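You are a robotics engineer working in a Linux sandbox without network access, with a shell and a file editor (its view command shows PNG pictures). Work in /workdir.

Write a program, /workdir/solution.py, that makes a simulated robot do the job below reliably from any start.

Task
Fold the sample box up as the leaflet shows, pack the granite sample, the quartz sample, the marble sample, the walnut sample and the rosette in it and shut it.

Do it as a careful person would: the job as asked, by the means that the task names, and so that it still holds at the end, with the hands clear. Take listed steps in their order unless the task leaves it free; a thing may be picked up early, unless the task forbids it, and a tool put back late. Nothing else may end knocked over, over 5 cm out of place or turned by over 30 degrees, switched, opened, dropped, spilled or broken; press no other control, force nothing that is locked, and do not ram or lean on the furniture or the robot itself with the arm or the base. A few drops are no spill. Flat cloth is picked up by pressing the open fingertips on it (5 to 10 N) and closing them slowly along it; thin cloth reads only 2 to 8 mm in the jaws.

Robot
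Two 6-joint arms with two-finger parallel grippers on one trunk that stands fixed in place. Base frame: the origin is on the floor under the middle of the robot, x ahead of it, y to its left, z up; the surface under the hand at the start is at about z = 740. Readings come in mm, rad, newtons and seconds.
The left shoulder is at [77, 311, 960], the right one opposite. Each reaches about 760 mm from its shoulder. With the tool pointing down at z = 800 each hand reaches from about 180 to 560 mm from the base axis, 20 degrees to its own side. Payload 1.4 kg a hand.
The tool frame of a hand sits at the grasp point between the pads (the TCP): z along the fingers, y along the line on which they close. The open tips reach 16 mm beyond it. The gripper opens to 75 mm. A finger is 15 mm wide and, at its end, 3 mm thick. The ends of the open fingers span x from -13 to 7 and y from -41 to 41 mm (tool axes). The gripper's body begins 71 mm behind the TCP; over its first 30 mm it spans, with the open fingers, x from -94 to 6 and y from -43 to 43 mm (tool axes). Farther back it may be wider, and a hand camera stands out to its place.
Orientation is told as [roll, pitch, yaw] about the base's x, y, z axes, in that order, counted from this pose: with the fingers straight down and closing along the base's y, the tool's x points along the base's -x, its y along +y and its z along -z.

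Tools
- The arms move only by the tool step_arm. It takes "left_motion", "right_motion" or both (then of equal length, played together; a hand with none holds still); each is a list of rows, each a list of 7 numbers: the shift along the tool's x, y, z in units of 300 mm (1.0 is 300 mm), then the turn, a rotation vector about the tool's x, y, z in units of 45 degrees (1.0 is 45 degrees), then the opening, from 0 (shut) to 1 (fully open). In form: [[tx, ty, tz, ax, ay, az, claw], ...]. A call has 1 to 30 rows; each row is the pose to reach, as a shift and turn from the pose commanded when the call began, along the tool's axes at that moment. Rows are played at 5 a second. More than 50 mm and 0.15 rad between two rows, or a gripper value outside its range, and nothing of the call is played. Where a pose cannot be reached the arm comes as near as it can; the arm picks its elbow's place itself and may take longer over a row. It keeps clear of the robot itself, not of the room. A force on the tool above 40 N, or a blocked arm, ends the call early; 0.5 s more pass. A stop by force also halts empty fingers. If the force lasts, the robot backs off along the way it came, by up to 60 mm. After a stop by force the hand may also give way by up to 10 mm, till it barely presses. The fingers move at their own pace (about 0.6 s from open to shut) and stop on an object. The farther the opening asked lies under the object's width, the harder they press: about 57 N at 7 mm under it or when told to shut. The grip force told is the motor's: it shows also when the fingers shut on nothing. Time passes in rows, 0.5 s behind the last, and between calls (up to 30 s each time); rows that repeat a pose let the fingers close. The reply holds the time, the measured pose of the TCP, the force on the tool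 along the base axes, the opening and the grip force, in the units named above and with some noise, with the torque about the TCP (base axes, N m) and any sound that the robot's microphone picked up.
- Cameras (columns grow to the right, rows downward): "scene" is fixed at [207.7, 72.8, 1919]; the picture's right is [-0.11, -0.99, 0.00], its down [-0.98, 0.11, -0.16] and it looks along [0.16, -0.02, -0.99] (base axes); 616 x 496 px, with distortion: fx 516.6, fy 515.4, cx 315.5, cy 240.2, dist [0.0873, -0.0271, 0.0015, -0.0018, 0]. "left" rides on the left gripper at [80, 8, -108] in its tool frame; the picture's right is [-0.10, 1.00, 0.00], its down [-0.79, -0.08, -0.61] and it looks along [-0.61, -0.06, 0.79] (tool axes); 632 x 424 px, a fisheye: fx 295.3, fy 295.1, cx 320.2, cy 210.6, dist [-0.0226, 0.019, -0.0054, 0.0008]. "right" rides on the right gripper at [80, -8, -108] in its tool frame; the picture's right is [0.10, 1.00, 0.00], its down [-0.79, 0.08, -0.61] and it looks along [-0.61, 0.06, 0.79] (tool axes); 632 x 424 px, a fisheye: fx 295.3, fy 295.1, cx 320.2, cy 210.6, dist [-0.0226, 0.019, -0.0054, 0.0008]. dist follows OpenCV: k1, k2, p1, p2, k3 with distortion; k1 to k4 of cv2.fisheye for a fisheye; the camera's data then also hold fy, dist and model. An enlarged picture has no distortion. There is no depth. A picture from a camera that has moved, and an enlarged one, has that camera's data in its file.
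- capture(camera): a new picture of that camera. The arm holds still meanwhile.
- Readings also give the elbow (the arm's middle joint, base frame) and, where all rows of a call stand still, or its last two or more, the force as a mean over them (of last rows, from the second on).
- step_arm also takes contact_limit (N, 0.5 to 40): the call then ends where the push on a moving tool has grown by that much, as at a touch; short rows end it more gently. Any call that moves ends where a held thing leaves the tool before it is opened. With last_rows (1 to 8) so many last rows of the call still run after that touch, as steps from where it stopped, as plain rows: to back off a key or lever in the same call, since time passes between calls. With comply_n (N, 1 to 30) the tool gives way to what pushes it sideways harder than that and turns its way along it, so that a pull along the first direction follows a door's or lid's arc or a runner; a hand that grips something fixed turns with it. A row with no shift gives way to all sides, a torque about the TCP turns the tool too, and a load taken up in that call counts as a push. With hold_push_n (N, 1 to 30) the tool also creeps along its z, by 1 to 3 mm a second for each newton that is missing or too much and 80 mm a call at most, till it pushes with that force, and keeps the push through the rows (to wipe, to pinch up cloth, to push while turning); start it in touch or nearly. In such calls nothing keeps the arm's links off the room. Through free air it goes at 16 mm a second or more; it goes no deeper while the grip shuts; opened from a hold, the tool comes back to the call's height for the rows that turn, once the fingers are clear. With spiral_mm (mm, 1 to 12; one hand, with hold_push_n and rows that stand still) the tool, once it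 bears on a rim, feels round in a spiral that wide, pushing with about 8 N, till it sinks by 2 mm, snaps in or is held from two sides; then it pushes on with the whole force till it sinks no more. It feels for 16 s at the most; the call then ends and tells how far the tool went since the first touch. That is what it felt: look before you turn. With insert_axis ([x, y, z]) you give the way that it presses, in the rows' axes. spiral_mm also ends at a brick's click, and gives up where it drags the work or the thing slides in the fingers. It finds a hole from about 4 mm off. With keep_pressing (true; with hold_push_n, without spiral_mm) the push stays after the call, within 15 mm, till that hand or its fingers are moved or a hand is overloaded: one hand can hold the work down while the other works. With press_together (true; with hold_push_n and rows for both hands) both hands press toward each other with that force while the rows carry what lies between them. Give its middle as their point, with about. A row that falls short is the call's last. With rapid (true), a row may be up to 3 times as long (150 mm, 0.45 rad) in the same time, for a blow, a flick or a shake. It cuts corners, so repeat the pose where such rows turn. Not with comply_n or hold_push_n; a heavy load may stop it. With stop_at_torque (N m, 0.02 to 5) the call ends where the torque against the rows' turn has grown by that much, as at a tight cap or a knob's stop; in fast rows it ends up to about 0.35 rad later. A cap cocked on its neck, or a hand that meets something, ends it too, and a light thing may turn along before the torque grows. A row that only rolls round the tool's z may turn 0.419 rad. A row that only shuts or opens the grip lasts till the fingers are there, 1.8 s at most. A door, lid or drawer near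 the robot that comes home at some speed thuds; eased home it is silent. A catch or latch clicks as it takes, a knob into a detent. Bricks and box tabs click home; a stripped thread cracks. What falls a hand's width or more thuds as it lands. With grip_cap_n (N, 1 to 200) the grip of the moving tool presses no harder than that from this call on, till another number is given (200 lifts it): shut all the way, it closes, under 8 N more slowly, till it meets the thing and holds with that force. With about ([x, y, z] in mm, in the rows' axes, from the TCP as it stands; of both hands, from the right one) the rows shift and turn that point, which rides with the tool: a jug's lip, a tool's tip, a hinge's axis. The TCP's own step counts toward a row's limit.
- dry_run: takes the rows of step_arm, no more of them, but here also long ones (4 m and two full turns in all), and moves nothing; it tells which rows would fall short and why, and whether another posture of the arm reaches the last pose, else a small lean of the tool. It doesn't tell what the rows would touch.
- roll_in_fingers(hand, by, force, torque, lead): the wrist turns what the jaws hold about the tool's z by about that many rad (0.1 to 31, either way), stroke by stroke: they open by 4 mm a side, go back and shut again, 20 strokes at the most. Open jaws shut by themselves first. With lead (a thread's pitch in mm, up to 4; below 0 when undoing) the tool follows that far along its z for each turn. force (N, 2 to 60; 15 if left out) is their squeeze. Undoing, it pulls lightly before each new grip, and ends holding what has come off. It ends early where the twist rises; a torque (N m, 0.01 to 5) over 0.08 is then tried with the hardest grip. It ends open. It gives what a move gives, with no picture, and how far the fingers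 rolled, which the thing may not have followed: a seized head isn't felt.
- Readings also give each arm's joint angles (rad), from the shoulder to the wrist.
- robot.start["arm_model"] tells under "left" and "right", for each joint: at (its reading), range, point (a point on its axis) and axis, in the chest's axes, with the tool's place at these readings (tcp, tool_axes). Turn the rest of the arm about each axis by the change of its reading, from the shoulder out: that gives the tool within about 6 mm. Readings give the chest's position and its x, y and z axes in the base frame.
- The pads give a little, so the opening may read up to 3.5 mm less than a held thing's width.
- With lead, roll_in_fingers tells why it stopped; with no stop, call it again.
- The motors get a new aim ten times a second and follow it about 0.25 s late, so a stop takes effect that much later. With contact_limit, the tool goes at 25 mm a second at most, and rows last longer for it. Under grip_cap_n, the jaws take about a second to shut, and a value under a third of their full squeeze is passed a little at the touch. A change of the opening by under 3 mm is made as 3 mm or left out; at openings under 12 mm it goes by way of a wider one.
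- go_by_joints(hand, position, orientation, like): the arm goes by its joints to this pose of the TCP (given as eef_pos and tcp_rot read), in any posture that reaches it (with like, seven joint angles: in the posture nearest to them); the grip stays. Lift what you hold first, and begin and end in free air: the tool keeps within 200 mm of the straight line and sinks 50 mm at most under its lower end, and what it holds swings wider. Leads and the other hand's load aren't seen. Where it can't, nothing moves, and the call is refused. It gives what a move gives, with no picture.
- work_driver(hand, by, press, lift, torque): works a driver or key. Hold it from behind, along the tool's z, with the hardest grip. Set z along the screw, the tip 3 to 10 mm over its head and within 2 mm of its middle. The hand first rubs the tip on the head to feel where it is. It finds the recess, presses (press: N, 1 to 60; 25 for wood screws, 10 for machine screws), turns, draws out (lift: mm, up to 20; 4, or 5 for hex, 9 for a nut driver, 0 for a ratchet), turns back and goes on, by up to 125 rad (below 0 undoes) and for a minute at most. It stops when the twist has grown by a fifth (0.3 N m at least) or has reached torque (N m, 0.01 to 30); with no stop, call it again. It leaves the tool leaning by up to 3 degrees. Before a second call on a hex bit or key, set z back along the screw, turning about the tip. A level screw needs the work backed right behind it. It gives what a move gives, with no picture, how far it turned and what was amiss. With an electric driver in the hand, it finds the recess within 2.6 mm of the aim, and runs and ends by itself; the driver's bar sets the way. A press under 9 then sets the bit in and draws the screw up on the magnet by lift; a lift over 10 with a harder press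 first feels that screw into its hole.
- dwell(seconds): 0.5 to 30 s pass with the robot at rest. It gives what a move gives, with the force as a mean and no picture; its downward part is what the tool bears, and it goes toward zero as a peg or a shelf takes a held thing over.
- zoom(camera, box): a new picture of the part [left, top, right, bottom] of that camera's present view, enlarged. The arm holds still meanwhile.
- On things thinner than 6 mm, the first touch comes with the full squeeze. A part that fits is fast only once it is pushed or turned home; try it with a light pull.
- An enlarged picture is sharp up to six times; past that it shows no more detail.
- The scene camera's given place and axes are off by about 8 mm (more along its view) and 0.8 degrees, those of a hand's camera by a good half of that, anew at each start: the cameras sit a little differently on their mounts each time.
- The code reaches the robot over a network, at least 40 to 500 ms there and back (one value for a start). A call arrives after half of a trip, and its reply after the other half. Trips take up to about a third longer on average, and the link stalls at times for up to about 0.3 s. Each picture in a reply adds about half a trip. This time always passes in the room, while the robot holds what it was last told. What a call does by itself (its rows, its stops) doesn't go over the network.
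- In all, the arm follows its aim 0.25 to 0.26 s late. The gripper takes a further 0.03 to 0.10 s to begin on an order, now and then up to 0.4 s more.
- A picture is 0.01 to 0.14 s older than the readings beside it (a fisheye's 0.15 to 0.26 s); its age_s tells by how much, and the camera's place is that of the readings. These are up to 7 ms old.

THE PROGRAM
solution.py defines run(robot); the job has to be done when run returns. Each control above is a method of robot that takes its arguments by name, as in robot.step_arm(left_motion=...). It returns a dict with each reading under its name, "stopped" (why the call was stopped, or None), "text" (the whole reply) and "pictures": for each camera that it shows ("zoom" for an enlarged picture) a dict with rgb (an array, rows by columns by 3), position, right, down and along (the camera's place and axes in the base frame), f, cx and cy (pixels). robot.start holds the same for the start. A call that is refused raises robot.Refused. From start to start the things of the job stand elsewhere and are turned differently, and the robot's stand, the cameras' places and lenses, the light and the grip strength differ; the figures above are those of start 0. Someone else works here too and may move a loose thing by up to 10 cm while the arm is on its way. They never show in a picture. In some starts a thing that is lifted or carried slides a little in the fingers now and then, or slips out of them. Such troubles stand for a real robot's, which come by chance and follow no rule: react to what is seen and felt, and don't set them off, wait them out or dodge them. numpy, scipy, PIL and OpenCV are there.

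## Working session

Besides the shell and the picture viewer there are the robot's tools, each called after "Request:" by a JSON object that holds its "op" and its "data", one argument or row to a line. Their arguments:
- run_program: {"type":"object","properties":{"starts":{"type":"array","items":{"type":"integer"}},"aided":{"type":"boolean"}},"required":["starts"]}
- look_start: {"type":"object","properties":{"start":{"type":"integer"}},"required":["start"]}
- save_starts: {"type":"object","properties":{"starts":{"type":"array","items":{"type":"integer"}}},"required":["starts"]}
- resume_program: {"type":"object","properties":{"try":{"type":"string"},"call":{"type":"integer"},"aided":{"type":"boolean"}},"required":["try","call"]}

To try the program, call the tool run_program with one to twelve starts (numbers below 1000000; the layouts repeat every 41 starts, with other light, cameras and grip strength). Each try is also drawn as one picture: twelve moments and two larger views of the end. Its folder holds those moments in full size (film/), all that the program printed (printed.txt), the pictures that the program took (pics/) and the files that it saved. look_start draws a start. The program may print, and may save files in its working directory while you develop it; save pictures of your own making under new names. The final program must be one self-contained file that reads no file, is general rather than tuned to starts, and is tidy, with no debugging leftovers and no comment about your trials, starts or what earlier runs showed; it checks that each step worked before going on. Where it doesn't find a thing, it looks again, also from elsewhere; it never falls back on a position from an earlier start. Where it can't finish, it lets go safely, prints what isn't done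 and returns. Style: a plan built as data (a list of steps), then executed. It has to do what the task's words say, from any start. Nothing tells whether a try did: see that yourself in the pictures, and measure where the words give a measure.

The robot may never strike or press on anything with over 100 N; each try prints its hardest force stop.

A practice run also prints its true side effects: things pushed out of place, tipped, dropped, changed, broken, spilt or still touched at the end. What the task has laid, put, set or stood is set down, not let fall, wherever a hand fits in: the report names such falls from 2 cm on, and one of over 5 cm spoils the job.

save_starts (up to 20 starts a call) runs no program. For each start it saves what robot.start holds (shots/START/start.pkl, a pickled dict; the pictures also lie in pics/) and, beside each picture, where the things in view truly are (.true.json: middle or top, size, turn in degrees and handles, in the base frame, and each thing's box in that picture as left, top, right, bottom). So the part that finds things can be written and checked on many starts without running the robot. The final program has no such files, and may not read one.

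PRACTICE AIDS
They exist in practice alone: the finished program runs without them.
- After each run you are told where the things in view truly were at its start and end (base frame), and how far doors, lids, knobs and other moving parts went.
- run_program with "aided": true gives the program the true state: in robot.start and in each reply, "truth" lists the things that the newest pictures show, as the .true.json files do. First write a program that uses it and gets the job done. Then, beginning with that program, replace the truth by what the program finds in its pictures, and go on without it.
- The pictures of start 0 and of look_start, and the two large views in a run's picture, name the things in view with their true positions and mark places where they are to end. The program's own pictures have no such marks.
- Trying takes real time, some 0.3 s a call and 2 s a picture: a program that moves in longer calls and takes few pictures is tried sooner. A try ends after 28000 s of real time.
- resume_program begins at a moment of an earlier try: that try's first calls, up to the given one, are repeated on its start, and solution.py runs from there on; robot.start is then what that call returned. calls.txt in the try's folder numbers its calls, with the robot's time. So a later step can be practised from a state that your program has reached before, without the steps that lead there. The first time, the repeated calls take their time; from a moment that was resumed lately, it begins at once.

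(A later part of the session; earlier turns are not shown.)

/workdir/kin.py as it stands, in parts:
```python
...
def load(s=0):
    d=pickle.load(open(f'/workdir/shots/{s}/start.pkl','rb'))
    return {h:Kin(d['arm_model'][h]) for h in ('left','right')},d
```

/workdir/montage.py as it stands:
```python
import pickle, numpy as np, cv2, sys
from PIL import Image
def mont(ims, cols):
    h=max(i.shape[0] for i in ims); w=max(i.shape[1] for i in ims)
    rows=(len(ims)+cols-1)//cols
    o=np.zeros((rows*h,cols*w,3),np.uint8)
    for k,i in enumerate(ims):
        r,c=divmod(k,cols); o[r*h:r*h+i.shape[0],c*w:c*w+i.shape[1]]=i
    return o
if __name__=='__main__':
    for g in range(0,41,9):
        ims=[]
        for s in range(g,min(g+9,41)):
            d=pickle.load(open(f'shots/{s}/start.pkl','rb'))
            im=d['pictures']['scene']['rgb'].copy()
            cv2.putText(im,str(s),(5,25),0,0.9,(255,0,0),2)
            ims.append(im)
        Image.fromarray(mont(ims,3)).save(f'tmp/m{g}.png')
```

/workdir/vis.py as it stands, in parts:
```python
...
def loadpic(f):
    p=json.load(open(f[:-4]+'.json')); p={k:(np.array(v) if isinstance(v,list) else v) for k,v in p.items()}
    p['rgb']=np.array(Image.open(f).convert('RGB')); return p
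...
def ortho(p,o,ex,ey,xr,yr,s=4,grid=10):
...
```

Request:
{"op": "resume_program", "data": {
  "try": "026_start39",
  "call": 79,
  "aided": true
}}

```text
start 39: the program ran to its end; ended at 141 s after 10 calls; force stops 3, the hardest at 47 N; side effects: none; picture: runs/028_start39/film.png
truly, at the start (base frame, mm): sample box middle [420.0, -113.0, 741.0], turned -165.0 degrees; granite sample middle [377.0, 186.0, 750.0], turned 70.0 degrees; sample box inside top [420.0, -114.0, 743.0], turned -165.0 degrees; quartz sample middle [477.0, 130.0, 750.0], turned -102.0 degrees; marble sample middle [259.0, 308.0, 750.0], turned 135.0 degrees; walnut sample middle [607.0, 226.0, 749.0], turned -94.0 degrees; rosette middle [506.0, 245.0, 750.0], turned -142.0 degrees; sample box right front ear middle [275.0, -39.0, 741.0], turned to -0.0 degrees (shut 90.0, open 0.0); sample box inner wall middle [378.0, 47.0, 741.0], turned to -0.0 degrees (shut 90.0, open 0.0); sample box right side middle [301.0, -143.0, 741.0], turned to 0.0 degrees (shut 90.0, open 0.0); sample box front wall middle [393.0, -9.0, 741.0], turned to -0.0 degrees (shut 90.0, open 0.0); sample box wall top middle [386.0, 19.0, 741.0], turned to -0.0 degrees (shut 90.0, open 0.0); sample box left front ear middle [511.0, 22.0, 741.0], turned to -0.0 degrees (shut 90.0, open 0.0); sample box right back ear middle [328.0, -246.0, 741.0], turned to 0.0 degrees (shut 90.0, open 0.0); sample box back wall middle [447.0, -216.0, 741.0], turned to -0.0 degrees (shut 90.0, open 0.0); sample box left side middle [538.0, -82.0, 741.0], turned to 0.0 degrees (shut 90.0, open 0.0)
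truly, at the end (base frame, mm): sample box middle [472.0, -101.0, 742.0], turned -170.0 degrees; granite sample middle [377.0, 186.0, 750.0], turned 70.0 degrees; sample box inside top [472.0, -103.0, 743.0], turned -170.0 degrees; quartz sample middle [477.0, 130.0, 750.0], turned -102.0 degrees; marble sample middle [259.0, 308.0, 750.0], turned 135.0 degrees; walnut sample middle [607.0, 226.0, 749.0], turned -94.0 degrees; sample box right side middle [370.0, -119.0, 766.0], turned to 74.1 degrees (shut 90.0, open 0.0); sample box right back ear middle [388.0, -224.0, 766.0], turned to 0.0 degrees (shut 90.0, open 0.0); sample box right front ear middle [352.0, -13.0, 766.0], turned to -0.0 degrees (shut 90.0, open 0.0); sample box back wall middle [490.0, -207.0, 742.0], turned to -0.0 degrees (shut 90.0, open 0.0); sample box front wall middle [454.0, 4.0, 742.0], turned to 0.3 degrees (shut 90.0, open 0.0); sample box right lid wing middle [398.0, -330.0, 742.0], turned to 0.1 degrees (shut 90.0, open 0.0); sample box wall top middle [449.0, 33.0, 742.0], turned to 0.0 degrees (shut 90.0, open 0.0); sample box lid middle [508.0, -308.0, 741.0], turned to 0.0 degrees (shut 90.0, open 0.0); sample box inner wall middle [444.0, 61.0, 742.0], turned to 0.0 degrees (shut 90.0, open 0.0); sample box left side middle [592.0, -80.0, 742.0], turned to 0.5 degrees (shut 90.0, open 0.0)
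truly, parts that move: sample box right front ear turns from 90 (shut) to 0 (open) degrees: -0 at the start, -0 to -0 on the way, -0 at the end; sample box inner wall turns from 90 (shut) to 0 (open) degrees: -0 at the start, -0 to -0 on the way, 0 at the end; sample box right side turns from 90 (shut) to 0 (open) degrees: 0 at the start, 0 to 123.4 on the way, 74.1 at the end; sample box front wall turns from 90 (shut) to 0 (open) degrees: -0 at the start, -0 to 0.3 on the way, 0.3 at the end; sample box wall top turns from 90 (shut) to 0 (open) degrees: -0 at the start, -0 to -0 on the way, 0 at the end; sample box left front ear turns from 90 (shut) to 0 (open) degrees: -0 at the start, -0 to -0 on the way, -0 at the end; sample box right back ear turns from 90 (shut) to 0 (open) degrees: 0 at the start, 0 to 0 on the way, 0 at the end; sample box back wall turns from 90 (shut) to 0 (open) degrees: -0 at the start, -0 to -0 on the way, -0 at the end
adings are from after the stop); the commanded pose is now the measured one | stops so far: 1, the hardest at 40 N / stopped in row 8 (right hand): the force on the tool passed its limit at 40 N (the readings are from after the stop); the commanded pose is now the measured one>
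120 r tip [-31.5  -1.3   9. ] goal [-31.5  -1.3   9. ] F [-2.1 -0.2  0.9] w 37.2 0.6 [0.07, -0.14, 0.0]
#83 : box [434, -108, 741] y-166 t0 RS=117 LS=1
MISS right 6 [ 380.9 -143.3  765.5] [0.3 1.2 1.  1.5 1.6 1.6]
MISS right 14 [ 379.8 -144.1  769.1] [0.3 1.2 1.  1.5 1.6 1.6]
MISS right 20 [ 381.  -143.8  768.3] [0.3 1.2 0.9 1.5 1.6 1.6]
MISS right 23 [ 382.2 -143.5  767.5] [0.3 1.2 0.9 1.5 1.6 1.6]
MISS right 24 [ 383.1 -143.2  766.7] [0.3 1.3 0.9 1.5 1.6 1.6]
MISS right 22 [ 383.9 -143.   765.8] [0.3 1.3 0.9 1.5 1.6 1.6]
  <84 step_arm: stopped in row 5 (right hand): the force on the tool passed its limit at 40 N (the readings are from after the stop); the commanded pose is now the measured one | stops so far: 2, the hardest at 40 N / stopped in row 5 (right hand): the force on the tool passed its limit at 40 N (the readings are from after the stop); the commanded pose is now the measured one>
140 r tip [-41.1  -2.1   7.8] goal [-41.1  -2.1   7.8] F [-1.7  0.2  1.1] w 35.0 0.4 [0.13, -0.18, -0.02]
#85 : box [451, -106, 741] y-169 t0 RS=113 LS=1
MISS right 9 [ 387.3 -141.1  763.4] [0.3 1.2 1.  1.5 1.6 1.6]
MISS right 22 [ 383.9 -143.   765.8] [0.3 1.3 0.9 1.5 1.6 1.6]
MISS right 15 [ 384.5 -142.9  765. ] [0.3 1.2 0.9 1.5 1.6 1.6]
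MISS right 5 [ 384.9 -142.8  764.2] [0.3 1.2 1.  1.5 1.6 1.6]
  <86 step_arm: stopped in row 5 (right hand): the force on the tool passed its limit at 47 N (the readings are from after the stop); the commanded pose is now the measured one | stops so far: 3, the hardest at 47 N / stopped in row 5 (right hand): the force on the tool passed its limit at 47 N (the readings are from after the stop); the commanded pose is now the measured one>
160 r tip [-56.   -1.6   3.8] goal [-56.   -1.6   3.8] F [-3.6  0.9 -3.9] w 27.2 1.5 [0.33, -1.34, -0.06]
#87 : box [464, -104, 741] y-170 t0 RS=116 LS=1
MISS right 5 [ 384.9 -142.8  764.2] [0.3 1.2 1.  1.5 1.6 1.6]
MISS right 22 [ 383.9 -143.   765.8] [0.3 1.3 0.9 1.5 1.6 1.6]
MISS right 23 [ 382.2 -143.5  767.5] [0.3 1.2 0.9 1.5 1.6 1.6]
MISS right 14 [ 379.8 -144.1  769.1] [0.3 1.2 1.  1.5 1.6 1.6]
  <88 step_arm: None | stops so far: 3, the hardest at 47 N>
#89 done: box [472, -101, 742] y-170 t0 RS=74
[state 89] done
```

```bash
cd /workdir
python3 - <<'EOF'
import sys; sys.path.insert(0,'/workdir')
from solution import *
from PIL import Image
from vis import *
p=loadpic('start0/pics/000_scene.png')
st=pickle.load(open('shots/0/start.pkl','rb')); p=st['pictures']['scene']
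a=ortho(p,(0,0,915),(0,-1,0),(-1,0,0),(-560,560),(-300,200),s=0.8,grid=50)
st=pickle.load(open('shots/29/start.pkl','rb')); b=st['pictures']['scene']['rgb']
st=pickle.load(open('shots/26/start.pkl','rb')); c=st['pictures']['scene']['rgb']
im=np.zeros((400,896+2*497,3),np.uint8); im[:,:896]=a[:400,:896]; im[:,896:896+497]=cv2.resize(b,(497,400)); im[:,896+497:]=cv2.resize(c,(497,400))
Image.fromarray(im).save('tmp/a.png')
EOF
```

```text
(no output)
```

View /workdir/tmp/a.png

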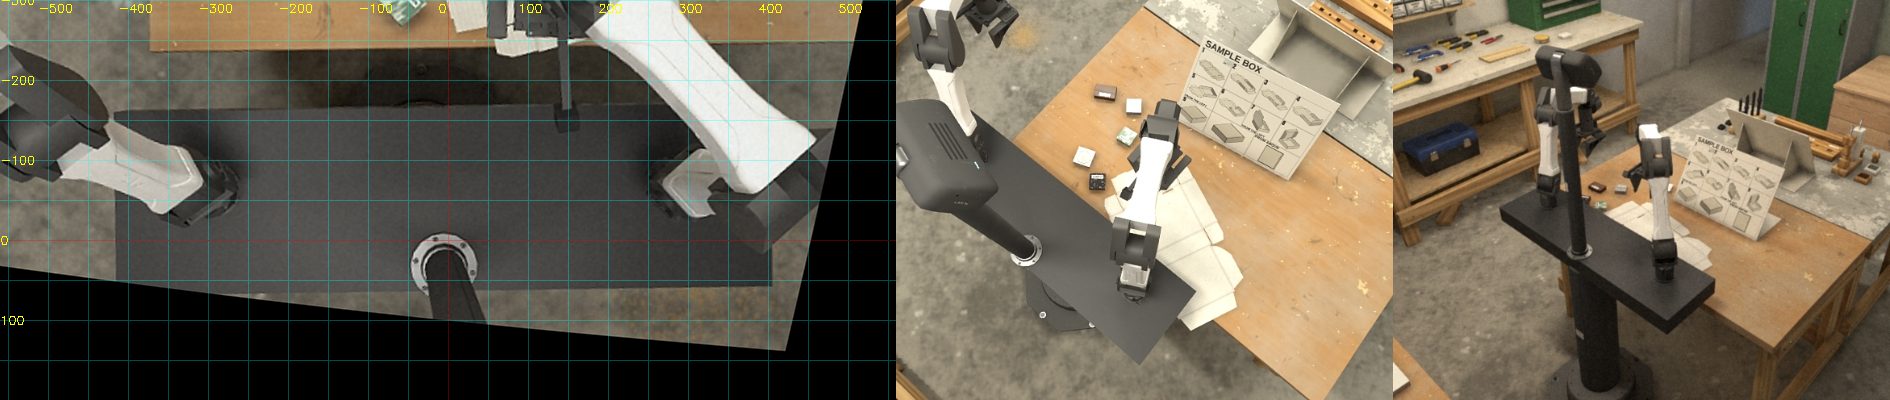

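```bash
cd /workdir; ls; ls src exp runs | head -100
```

```text
blank.py
cal.py
exp
fit.py
kin.py
mk.sh
montage.py
pics
runs
shots
show.py
solution.py
src
start0
state
tmp
vis.py
exp:
e1.py
e2.py
e3.py
e4.py
e5.py
e6.py

runs:
004_start0
005_start4
006_start0
007_start32
007_start39
008_start39
009_start39
010_start39
011_start39
012_start39
013_start39
014_start39
015_start39
016_start39
017_start39
018_start39
019_start39
020_start39
021_start39
022_start39
023_start39
024_start39
025_start39
026_start39
027_start39
028_start39

src:
a_base.py
b_arm.py
c_view.py
dev.py
```

```bash
cd /workdir; cat src/a_base.py src/b_arm.py
```

```text
import numpy as np
import cv2
from scipy import ndimage
from scipy.optimize import least_squares
from scipy.spatial.transform import Rotation

HANDS = ("left", "right")
TABLE_Z = 740.0
UP = np.array([0.0, 0.0, 1.0])
TOOL_DOWN = np.diag([-1.0, 1.0, -1.0])
JOINTS = [0, 1, 3, 4, 5, 6]


class Trouble(Exception):
    """A step did not work."""


# ---------------------------------------------------------------- geometry

def vec(*v):
    return np.array(v, float)


def unit(v):
    v = np.asarray(v, float)
    return v / np.linalg.norm(v, axis=-1, keepdims=True)


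def rot(v):
    """Rotation matrix of a rotation vector."""
    return cv2.Rodrigues(np.asarray(v, float))[0]


def log_rot(R):
    return Rotation.from_matrix(R).as_rotvec()


def rx(deg):
    return rot([np.radians(deg), 0, 0])


def ry(deg):
    return rot([0, np.radians(deg), 0])


def rz(deg):
    return rot([0, 0, np.radians(deg)])


def wrap(deg, period=360.0):
    return (deg + period / 2) % period - period / 2


class Pose:
    """A place and a set of axes; `a @ b` chains poses, `a @ points` maps points."""

    def __init__(self, p=(0, 0, 0), R=None):
        self.p = np.array(p, float)
        self.R = np.eye(3) if R is None else np.array(R, float)

    def __matmul__(self, other):
        if isinstance(other, Pose):
            return Pose(self.R @ other.p + self.p, self.R @ other.R)
        return np.asarray(other, float) @ self.R.T + self.p

    def inv(self):
        return Pose(-self.R.T @ self.p, self.R.T)

    def shifted(self, d):
        return Pose(self.p + d, self.R)

    def towards(self, other, t):
        return Pose(self.p + t * (other.p - self.p), rot(t * log_rot(other.R @ self.R.T)) @ self.R)

    def yaw(self):
        return np.degrees(np.arctan2(self.R[1, 0], self.R[0, 0]))


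def turn_about(point, R):
    point = np.asarray(point, float)
    return Pose(point - R @ point, R)


# -------------------------------------------------------------- kinematics

class Chain:
    """The arm as robot.start["arm_model"] describes it."""

    LINK_MASS = (1.47, 0.98, 0.47, 0.40, 0.70)

    def __init__(self, model, chest):
        self.at = np.array(model["at"])[JOINTS]
        self.range = np.array(model["range"])[JOINTS]
        self.points = np.array(model["point"])[JOINTS] + chest
        self.axes = unit(np.array(model["axis"])[JOINTS])
        self.cross = [np.cross(np.eye(3), a) for a in self.axes]
        self.tool = Pose(np.array(model["tcp"]) + chest, Rotation.from_matrix(np.array(model["tool_axes"]).T).as_matrix())

    def links(self, q):
        """The tool's pose, and a point and the axis of each joint."""
        R, t = np.eye(3), np.zeros(3)
        points, axes = np.empty((6, 3)), np.empty((6, 3))
        for i, K in enumerate(self.cross):
            points[i], axes[i] = R @ self.points[i] + t, R @ self.axes[i]
            a = q[i] - self.at[i]
            R = R @ (np.eye(3) + np.sin(a) * K + (1 - np.cos(a)) * K @ K)
            t = points[i] - R @ self.points[i]
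        return Pose(t, R) @ self.tool, points, axes

    def fk(self, q):
        return self.links(q)[0]

    def jacobian(self, q):
        tool, points, axes = self.links(q)
        return np.r_[np.cross(axes, tool.p - points).T, axes.T]

    def ik(self, goal, q):
        """Joint angles for a pose, and by how much (about mm) they miss it."""
        q = np.array(q, float)
        for _ in range(40):
            tool, points, axes = self.links(q)
            e = np.r_[(goal.p - tool.p) / 200, log_rot(goal.R @ tool.R.T)]
            J = np.r_[np.cross(axes, tool.p - points).T / 200, axes.T]
            dq = np.linalg.solve(J.T @ J + 1e-3 * np.eye(6), J.T @ e)
            new = np.clip(q + dq * min(1.0, 0.5 / (np.abs(dq).max() + 1e-9)), self.range[:, 0], self.range[:, 1])
            if np.abs(new - q).max() < 1e-4:
                break
            q = new
        return q, 200 * np.abs(e).max()

    def weight_torque(self, q):
        tool, P, A = self.links(q)
        middles = np.r_[(P[1:5] + P[2:6]) / 2, [tool @ (-40, 0, -90)]]
        pull = np.outer(self.LINK_MASS, -9.81e-3 * UP)
        return np.array([0.0] + [A[i] @ np.cross(middles[i - 1:] - P[i], pull[i - 1:]).sum(0) for i in range(1, 6)])


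# ------------------------------------------------------------------ motion

FRICTION_LAG = vec(0.003, 0.0062, 0.004, 0.003, 0.004, 0.003)    # rad that a joint trails its aim
STIFFNESS = vec(80, 80, 80, 10, 10, 10)                          # N m per rad
SAG = np.radians(vec(0, 0.035, 0.04, 0.35, 0.1, 0))              # rad per N m of the arm's weight
OPEN_MM = 75.0


class Arm:
    """One arm. Poses are true ones: the readings corrected by the calibration."""

    def __init__(self, name, start):
        self.name = name
        self.chain = Chain(start["arm_model"][name], vec(*start["chest position"]))
        self.offset = np.zeros(6)
        self.q = self.chain.at.copy()
        self.read(start)
        picture = start["pictures"][name]
        self.mount_told = self.told.inv() @ camera_pose(picture)
        self.mount = self.mount_told
        self.gap = OPEN_MM
        self.aim_at_reading()

    def read(self, reply):
        n = self.name
        self.told = Pose(reply[n + "_eef_pos"], Rotation.from_euler("xyz", reply[n + "_tcp_rot"]).as_matrix() @ TOOL_DOWN)
        self.q = self.chain.ik(self.told, np.array(reply[n + "_joint angles"])[JOINTS])[0]
        self.width = reply[n + "_gripper_width"]
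        self.force = np.array(reply.get(n + "_mean force", reply[n + "_wrist_force"]))

    def aim_at_reading(self):
        self.aim = self.told
        self.q_goal = self.q.copy()
        self.lead = np.zeros(6)
        self.push = np.zeros(6)

    def bend(self, q):
        return self.offset + SAG * self.chain.weight_torque(q)

    def pose_at(self, q):
        return self.chain.fk(q + self.bend(q))

    @property
    def pose(self):
        return self.pose_at(self.q)

    @property
    def goal(self):
        return self.pose_at(self.q_goal)

    def solve(self, goal, q=None):
        """Joint readings at which the tool truly has this pose, and the miss."""
        if q is None:
            d = goal.p - self.chain.points[0]
            q = vec(np.arctan2(d[1], d[0]) * self.chain.axes[0, 2], 0.6, 1.2, 0.6, 1.57, 0)
            q = self.chain.ik(goal, q)[0]
        for _ in range(2):
            bend = self.bend(q)
            q, miss = self.chain.ik(goal, q + bend)
            q = q - bend
        return q, miss

    def slack(self, q):
        """How far (rad) the nearest joint is from its stop."""
        return min((q - self.chain.range[:, 0]).min(), (self.chain.range[:, 1] - q).min())

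    def next_aim(self, goal, push):
        """The pose to command so that the tool gets to `goal` and pushes with `push` (N)."""
        q, miss = self.solve(goal, self.q_goal)
        if miss > 3:
            print('MISS', self.name, round(miss), goal.p, q)
        self.lead = np.clip(self.lead + 3 * (q - self.q_goal), -FRICTION_LAG, FRICTION_LAG)
        self.q_goal, self.push = q, push
        wind = self.chain.jacobian(q).T @ push / 1000 / STIFFNESS
        return self.chain.fk(np.clip(q + self.lead + wind, self.chain.range[:, 0] + 0.003, self.chain.range[:, 1] - 0.003))


class To:
    """A waypoint: pose, opening (mm) and push (N); what is left out stays as it was."""

    def __init__(self, pose=None, gap=None, push=None, speed=150.0, rows=1):
        self.pose, self.gap, self.push, self.speed, self.rows = pose, gap, push, speed, rows


class Body:
    """Both arms and the cameras."""

    def __init__(self, robot):
        self.robot = robot
        self.arms = {h: Arm(h, robot.start) for h in HANDS}
        self.reply = robot.start

    def take(self, reply):
        self.reply = reply
        for arm in self.arms.values():
            arm.read(reply)
        return reply

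    def rows_of(self, arm, way):
        pose, gap, push, rows = arm.goal, arm.gap, np.resize(np.r_[arm.push, 0, 0, 0], 6), []
        for to in way:
            to = To(to) if isinstance(to, Pose) else to
            end = pose if to.pose is None else to.pose
            end_gap = gap if to.gap is None else to.gap
            end_push = push if to.push is None else np.r_[to.push, 0, 0, 0][:6]
            travel = max(np.linalg.norm(end.p - pose.p), np.linalg.norm((end_push - push)[:3]) * 2.5)
            turn = np.linalg.norm(log_rot(end.R @ pose.R.T))
            n = int(np.ceil(max(to.rows, travel / (to.speed / 5), turn / min(0.12, to.speed / 600)) - 1e-6))
            for t in np.arange(1, n + 1) / n:
                rows.append((pose.towards(end, t), gap + t * (end_gap - gap), push + t * (end_push - push)))
            pose, gap, push = end, end_gap, end_push
        return rows

    def move(self, ways, **options):
        """Plays waypoints, {hand: [waypoint, ...]}; returns why it was stopped, or None."""
        rows = {h: self.rows_of(self.arms[h], way) for h, way in ways.items()}
        aims = [{h: (self.arms[h].aim, self.arms[h].gap) for h in rows}]
        for i in range(max(len(r) for r in rows.values())):
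            last, new = aims[-1], {}
            for h, r in rows.items():
                pose, gap, push = r[min(i, len(r) - 1)]
                new[h] = (self.arms[h].next_aim(pose, push), gap)
            steps = [last[h][0].inv() @ new[h][0] for h in rows]
            n = int(max(max(np.linalg.norm(d.p) / 47, np.linalg.norm(log_rot(d.R)) / 0.14) for d in steps)) + 1
            aims += [{h: (last[h][0].towards(new[h][0], k / n), new[h][1]) for h in rows} for k in range(1, n + 1)]
        for first in range(1, len(aims), 30):
            motion = {}
            for h in rows:
                arm = self.arms[h]
                origin, motion[h + "_motion"] = arm.aim.inv(), []
                for arm.aim, arm.gap in (row[h] for row in aims[first:first + 30]):
                    d = origin @ arm.aim
                    motion[h + "_motion"].append([*(d.p / 300), *(log_rot(d.R) / (np.pi / 4)), arm.gap / OPEN_MM])
            reply = self.take(self.robot.step_arm(**motion, **options))
            stopped = reply["stopped"] or next((key for key in reply if "out of reach" in key), None)
            if stopped:
                for h in rows:
                    self.arms[h].aim_at_reading()
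                return stopped
        return None

    def jump(self, hand, pose):
        """Goes by the joints through free air."""
        arm = self.arms[hand]
        q, miss = arm.solve(pose)
        if miss > 3:
            print('MISS jump', hand, round(miss), pose.p, q)
        aim = arm.chain.fk(q)
        self.take(self.robot.go_by_joints(hand=hand, position=aim.p.tolist(),
                                          orientation=Rotation.from_matrix(aim.R @ TOOL_DOWN).as_euler("xyz").tolist()))
        arm.aim_at_reading()
        arm.aim, arm.q_goal = aim, q

    def look(self, hand):
        """A picture of a hand's camera, placed by the calibration."""
        arm = self.arms[hand]
        self.shot = self.robot.capture(camera=hand)
        return View(self.shot["pictures"][hand], arm.pose @ arm.mount)
```

```bash
cd /workdir; cat src/c_view.py; cat mk.sh show.py
```

```text
# ----------------------------------------------------------------- cameras

def camera_pose(picture):
    R = np.c_[picture["right"], picture["down"], picture["along"]]
    return Pose(picture["position"], Rotation.from_matrix(R).as_matrix())


class View:
    """A picture with its lens and the place of its camera."""

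    def __init__(self, picture, pose=None):
        self.rgb = np.asarray(picture["rgb"])
        self.pose = camera_pose(picture) if pose is None else pose
        self.focal = vec(picture["f"], picture.get("fy", picture["f"]))
        self.centre = vec(picture["cx"], picture["cy"])
        self.model, self.dist = picture.get("model"), picture.get("dist")

    def project(self, points, pose=None):
        c = (pose or self.pose).inv() @ points
        x, y, z, k = c[..., 0], c[..., 1], c[..., 2], self.dist
        if self.model == "fisheye":
            r = np.hypot(x, y) + 1e-9
            a = np.arctan2(r, z)
            s = a * (1 + a ** 2 * (k[0] + a ** 2 * (k[1] + a ** 2 * (k[2] + a ** 2 * k[3])))) / r
            u, v = np.where(a < 1.06, x * s, -9), y * s
        else:
            z = np.maximum(z, 1e-3)
            u, v = np.clip(x / z, -1.5, 1.5), np.clip(y / z, -1.5, 1.5)
            if self.model == "radial":
                r2 = u * u + v * v
                s = 1 + r2 * (k[0] + r2 * (k[1] + r2 * k[4]))
                u, v = u * s + 2 * k[2] * u * v + k[3] * (r2 + 2 * u * u), v * s + k[2] * (r2 + 2 * v * v) + 2 * k[3] * u * v
        return np.stack([u, v], -1) * self.focal + self.centre


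def sample(image, uv, outside=0):
    """Bilinear values of an image at pixel places of any shape."""
    uv = np.asarray(uv, np.float32)
    flat = uv.reshape(1, -1, 2) if uv.ndim != 3 else uv
    out = cv2.remap(image, flat, None, cv2.INTER_LINEAR, borderMode=cv2.BORDER_CONSTANT, borderValue=outside)
    return out.reshape(uv.shape[:-1] + image.shape[2:])


# --------------------------------------------------------------- the blank

CARD = 3.0
HALF_OUTLINE = [
    (36.5, -188.6), (37.7, -191.5), (68.9, -191.5), (70.7, -188.6), (90.7, -188.6), (94.2, -133.8), (97.6, -133.6),
    (97.4, -79.3), (100.2, -79.3), (100.2, -138), (135.8, -138), (145.8, -118), (146, -79.2), (147.8, -79.2),
    (147.8, 79.2), (146, 79.2), (145.8, 118), (135.8, 138), (100.2, 138), (100.2, 79.2), (97.2, 79.2), (97, 134),
    (93, 134), (92.9, 140), (100.8, 141.7), (110.7, 148.4), (119, 157.9), (127.9, 171.5), (135.3, 187.5),
    (135.3, 263.7), (93.2, 279.7), (93, 287), (87.7, 287), (75.7, 330)]
OUTLINE = np.array(HALF_OUTLINE + [(-x, y) for x, y in HALF_OUTLINE[::-1]])
SLOTS = [np.array([(s * 34.7, -77.4), (s * 34.7, -72.5), (s * 71.9, -72.5), (s * 71.9, -77.4)])[::s] for s in (1, -1)]


def edge_points(polygons, step=5.0, shortest=8.0):
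    """Points along the sides of anticlockwise polygons, with their outward normals."""
    points, normals = [], []
    for polygon in polygons:
        for a, b in zip(polygon, np.roll(polygon, -1, 0)):
            length = np.linalg.norm(b - a)
            if length >= shortest:
                n = max(1, int((length - 4) / step))
                d = (b - a) / length
                points.append(a + np.outer(2 + (np.arange(n) + 0.5) / n * (length - 4), d))
                normals.append(np.tile([d[1], -d[0]], (n, 1)))
    return np.concatenate(points), np.concatenate(normals)


def dark_mask(view):
    """Where the picture shows the black grippers (or anything else as dark)."""
    value = cv2.GaussianBlur(view.rgb.max(2), (0, 0), 1)
    mask = cv2.morphologyEx((value < 0.45 * np.percentile(value, 90)).astype(np.uint8), cv2.MORPH_OPEN, np.ones((5, 5)))
    return cv2.dilate(mask, np.ones((9, 9))).astype(np.float32)


def find_edges(image, blocked, uv, normal, reach):
    """The steepest fall of brightness along each normal: its distance and whether there is one."""
    blur = max(0.7, reach / 12)
    steps = np.arange(-reach - 1, reach + 1.01, 0.5)
    line = uv[:, None] + steps[None, :, None] * normal[:, None]
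    value = sample(cv2.GaussianBlur(image, (0, 0), blur), line)
    bad = sample(blocked, line, 1) > 0.01
    fall = np.where(bad[:, 1:-1], 0, value[:, :-2] - value[:, 2:])
    i = np.clip(fall.argmax(1), 1, fall.shape[1] - 2)
    a, b, c = (fall[np.arange(len(i)), i + k] for k in (-1, 0, 1))
    distance = steps[1:-1][i] + 0.5 * np.clip(0.5 * (a - c) / (a - 2 * b + c - 1e-6), -1, 1)
    return distance, (b > 5.6 / blur) & (a > 0) & (c > 0) & ~bad[:, len(steps) // 2]


def nudge(pose, x):
    return pose @ Pose(x[:3], rot(x[3:6]))


def fit_blank(view, blank, reaches=(30, 20, 12, 8, 5, 3, 3)):
    """The camera's pose relative to the flat blank, its information matrix and the count of agreeing edge points."""
    flat, normals = edge_points([OUTLINE] + SLOTS)
    slit = (np.abs(np.abs(flat[:, 0]) - 98.5) < 2.5) & (np.abs(flat[:, 1]) < 139) & (np.abs(normals[:, 0]) > 0.9)
    narrow = slit | ((np.abs(flat[:, 1] + 75) < 4) & (np.abs(flat[:, 0]) < 73))
    points = np.c_[flat, np.full(len(flat), CARD)]
    normals = np.c_[normals, np.zeros(len(flat))]
    blue, blocked = view.rgb[..., 2].astype(np.float32), dark_mask(view)
    camera = blank.inv() @ view.pose
    for reach in reaches:
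        uv = view.project(points, camera)
        along = unit(view.project(points + np.cross(UP, normals), camera) - uv + 1e-9)
        n = np.c_[along[:, 1], -along[:, 0]]
        n *= np.sign(((view.project(points + normals, camera) - uv) * n).sum(1))[:, None]
        distance, found = find_edges(blue, blocked, uv, n, reach)
        found &= ~narrow | (reach <= 4)
        J = np.stack([((view.project(points, nudge(camera, e)) - uv) * n).sum(1) / e.sum()
                      for e in np.diag([0.1] * 3 + [1e-3] * 3)], 1)
        J[~found] = 0
        x = np.zeros(6)
        for k in range(8):
            weight = found / (1 + ((distance - J @ x) / max(0.4, reach / 4 / (1 + k / 3))) ** 2) ** 2
            H = (J.T * weight) @ J + np.diag([1e-3] * 3 + [1e2] * 3)
            x = np.linalg.solve(H, (J.T * weight) @ distance)
        camera = nudge(camera, x)
    return camera, H, int((weight > 0.5).sum())


# ------------------------------------------------------------- calibration

def calibrate(arms, shots, blank):
    """Fits joint offsets, camera mounts and the blank's pose to shots (hand, q, camera in the blank, information)."""
    fixed = []
    for hand, q, seen, H in shots:
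        spread = 0.3 ** 2 * np.linalg.inv(H) + np.diag([0.5 ** 2] * 3 + [np.radians(0.12) ** 2] * 3)
        fixed.append((q + SAG * arms[hand].chain.weight_torque(q), np.linalg.cholesky(np.linalg.inv(spread)).T))
    prior = np.r_[np.tile(np.r_[np.radians([0.8, 0.6, 0.6, 1.5, 1.5, 1.5]), [4.0] * 3, np.radians([0.5] * 3)], 2), 50, 50, 0.3, 0.3]

    def unpack(x):
        x = x * prior
        mounts = {h: nudge(arms[h].mount_told, x[12 * i + 6:12 * i + 12]) for i, h in enumerate(HANDS)}
        return {h: x[12 * i:12 * i + 6] for i, h in enumerate(HANDS)}, mounts, nudge(blank, [*x[24:27], 0, 0, x[27]])

    def misses(x):
        offsets, mounts, place = unpack(x)
        out = []
        for (hand, _, seen, _), (q, weight) in zip(shots, fixed):
            d = (place @ seen).inv() @ arms[hand].chain.fk(q + offsets[hand]) @ mounts[hand]
            out.append(weight @ np.r_[d.p, log_rot(d.R)])
        return np.r_[np.concatenate(out), x]

    best = least_squares(misses, np.zeros(28), loss="soft_l1", f_scale=2.0, max_nfev=12)
    offsets, mounts, place = unpack(best.x)
    for h in HANDS:
        arms[h].offset, arms[h].mount = offsets[h], mounts[h]
    return place, np.linalg.norm(best.fun[:-28].reshape(-1, 6), axis=1)
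#!/bin/bash
cd /workdir; cat src/[a-z]_*.py src/dev.py "$1" > solution.py; python3 -c "import solution"
import sys,glob,os
from montage import *
run=glob.glob(f'runs/{sys.argv[1]}*')[0]; cols=int(sys.argv[2]); scale=float(sys.argv[3])
if len(sys.argv)>4 and sys.argv[4].isdigit(): fs=[glob.glob(f'{run}/pics/{int(n):03d}_*.png')[0] for n in sys.argv[4:]]
else: fs=sorted(glob.glob(f'{run}/'+(sys.argv[4] if len(sys.argv)>4 else 'pics/*zoom.png')))
ims=[]
for f in fs:
    im=cv2.resize(np.array(Image.open(f).convert('RGB')),None,fx=scale,fy=scale,interpolation=cv2.INTER_AREA)
    cv2.putText(im,os.path.basename(f)[:-4],(3,16),0,0.55,(255,0,0),2); ims.append(im)
Image.fromarray(mont(ims,cols)).save('tmp/a.png'); print(len(ims))
```

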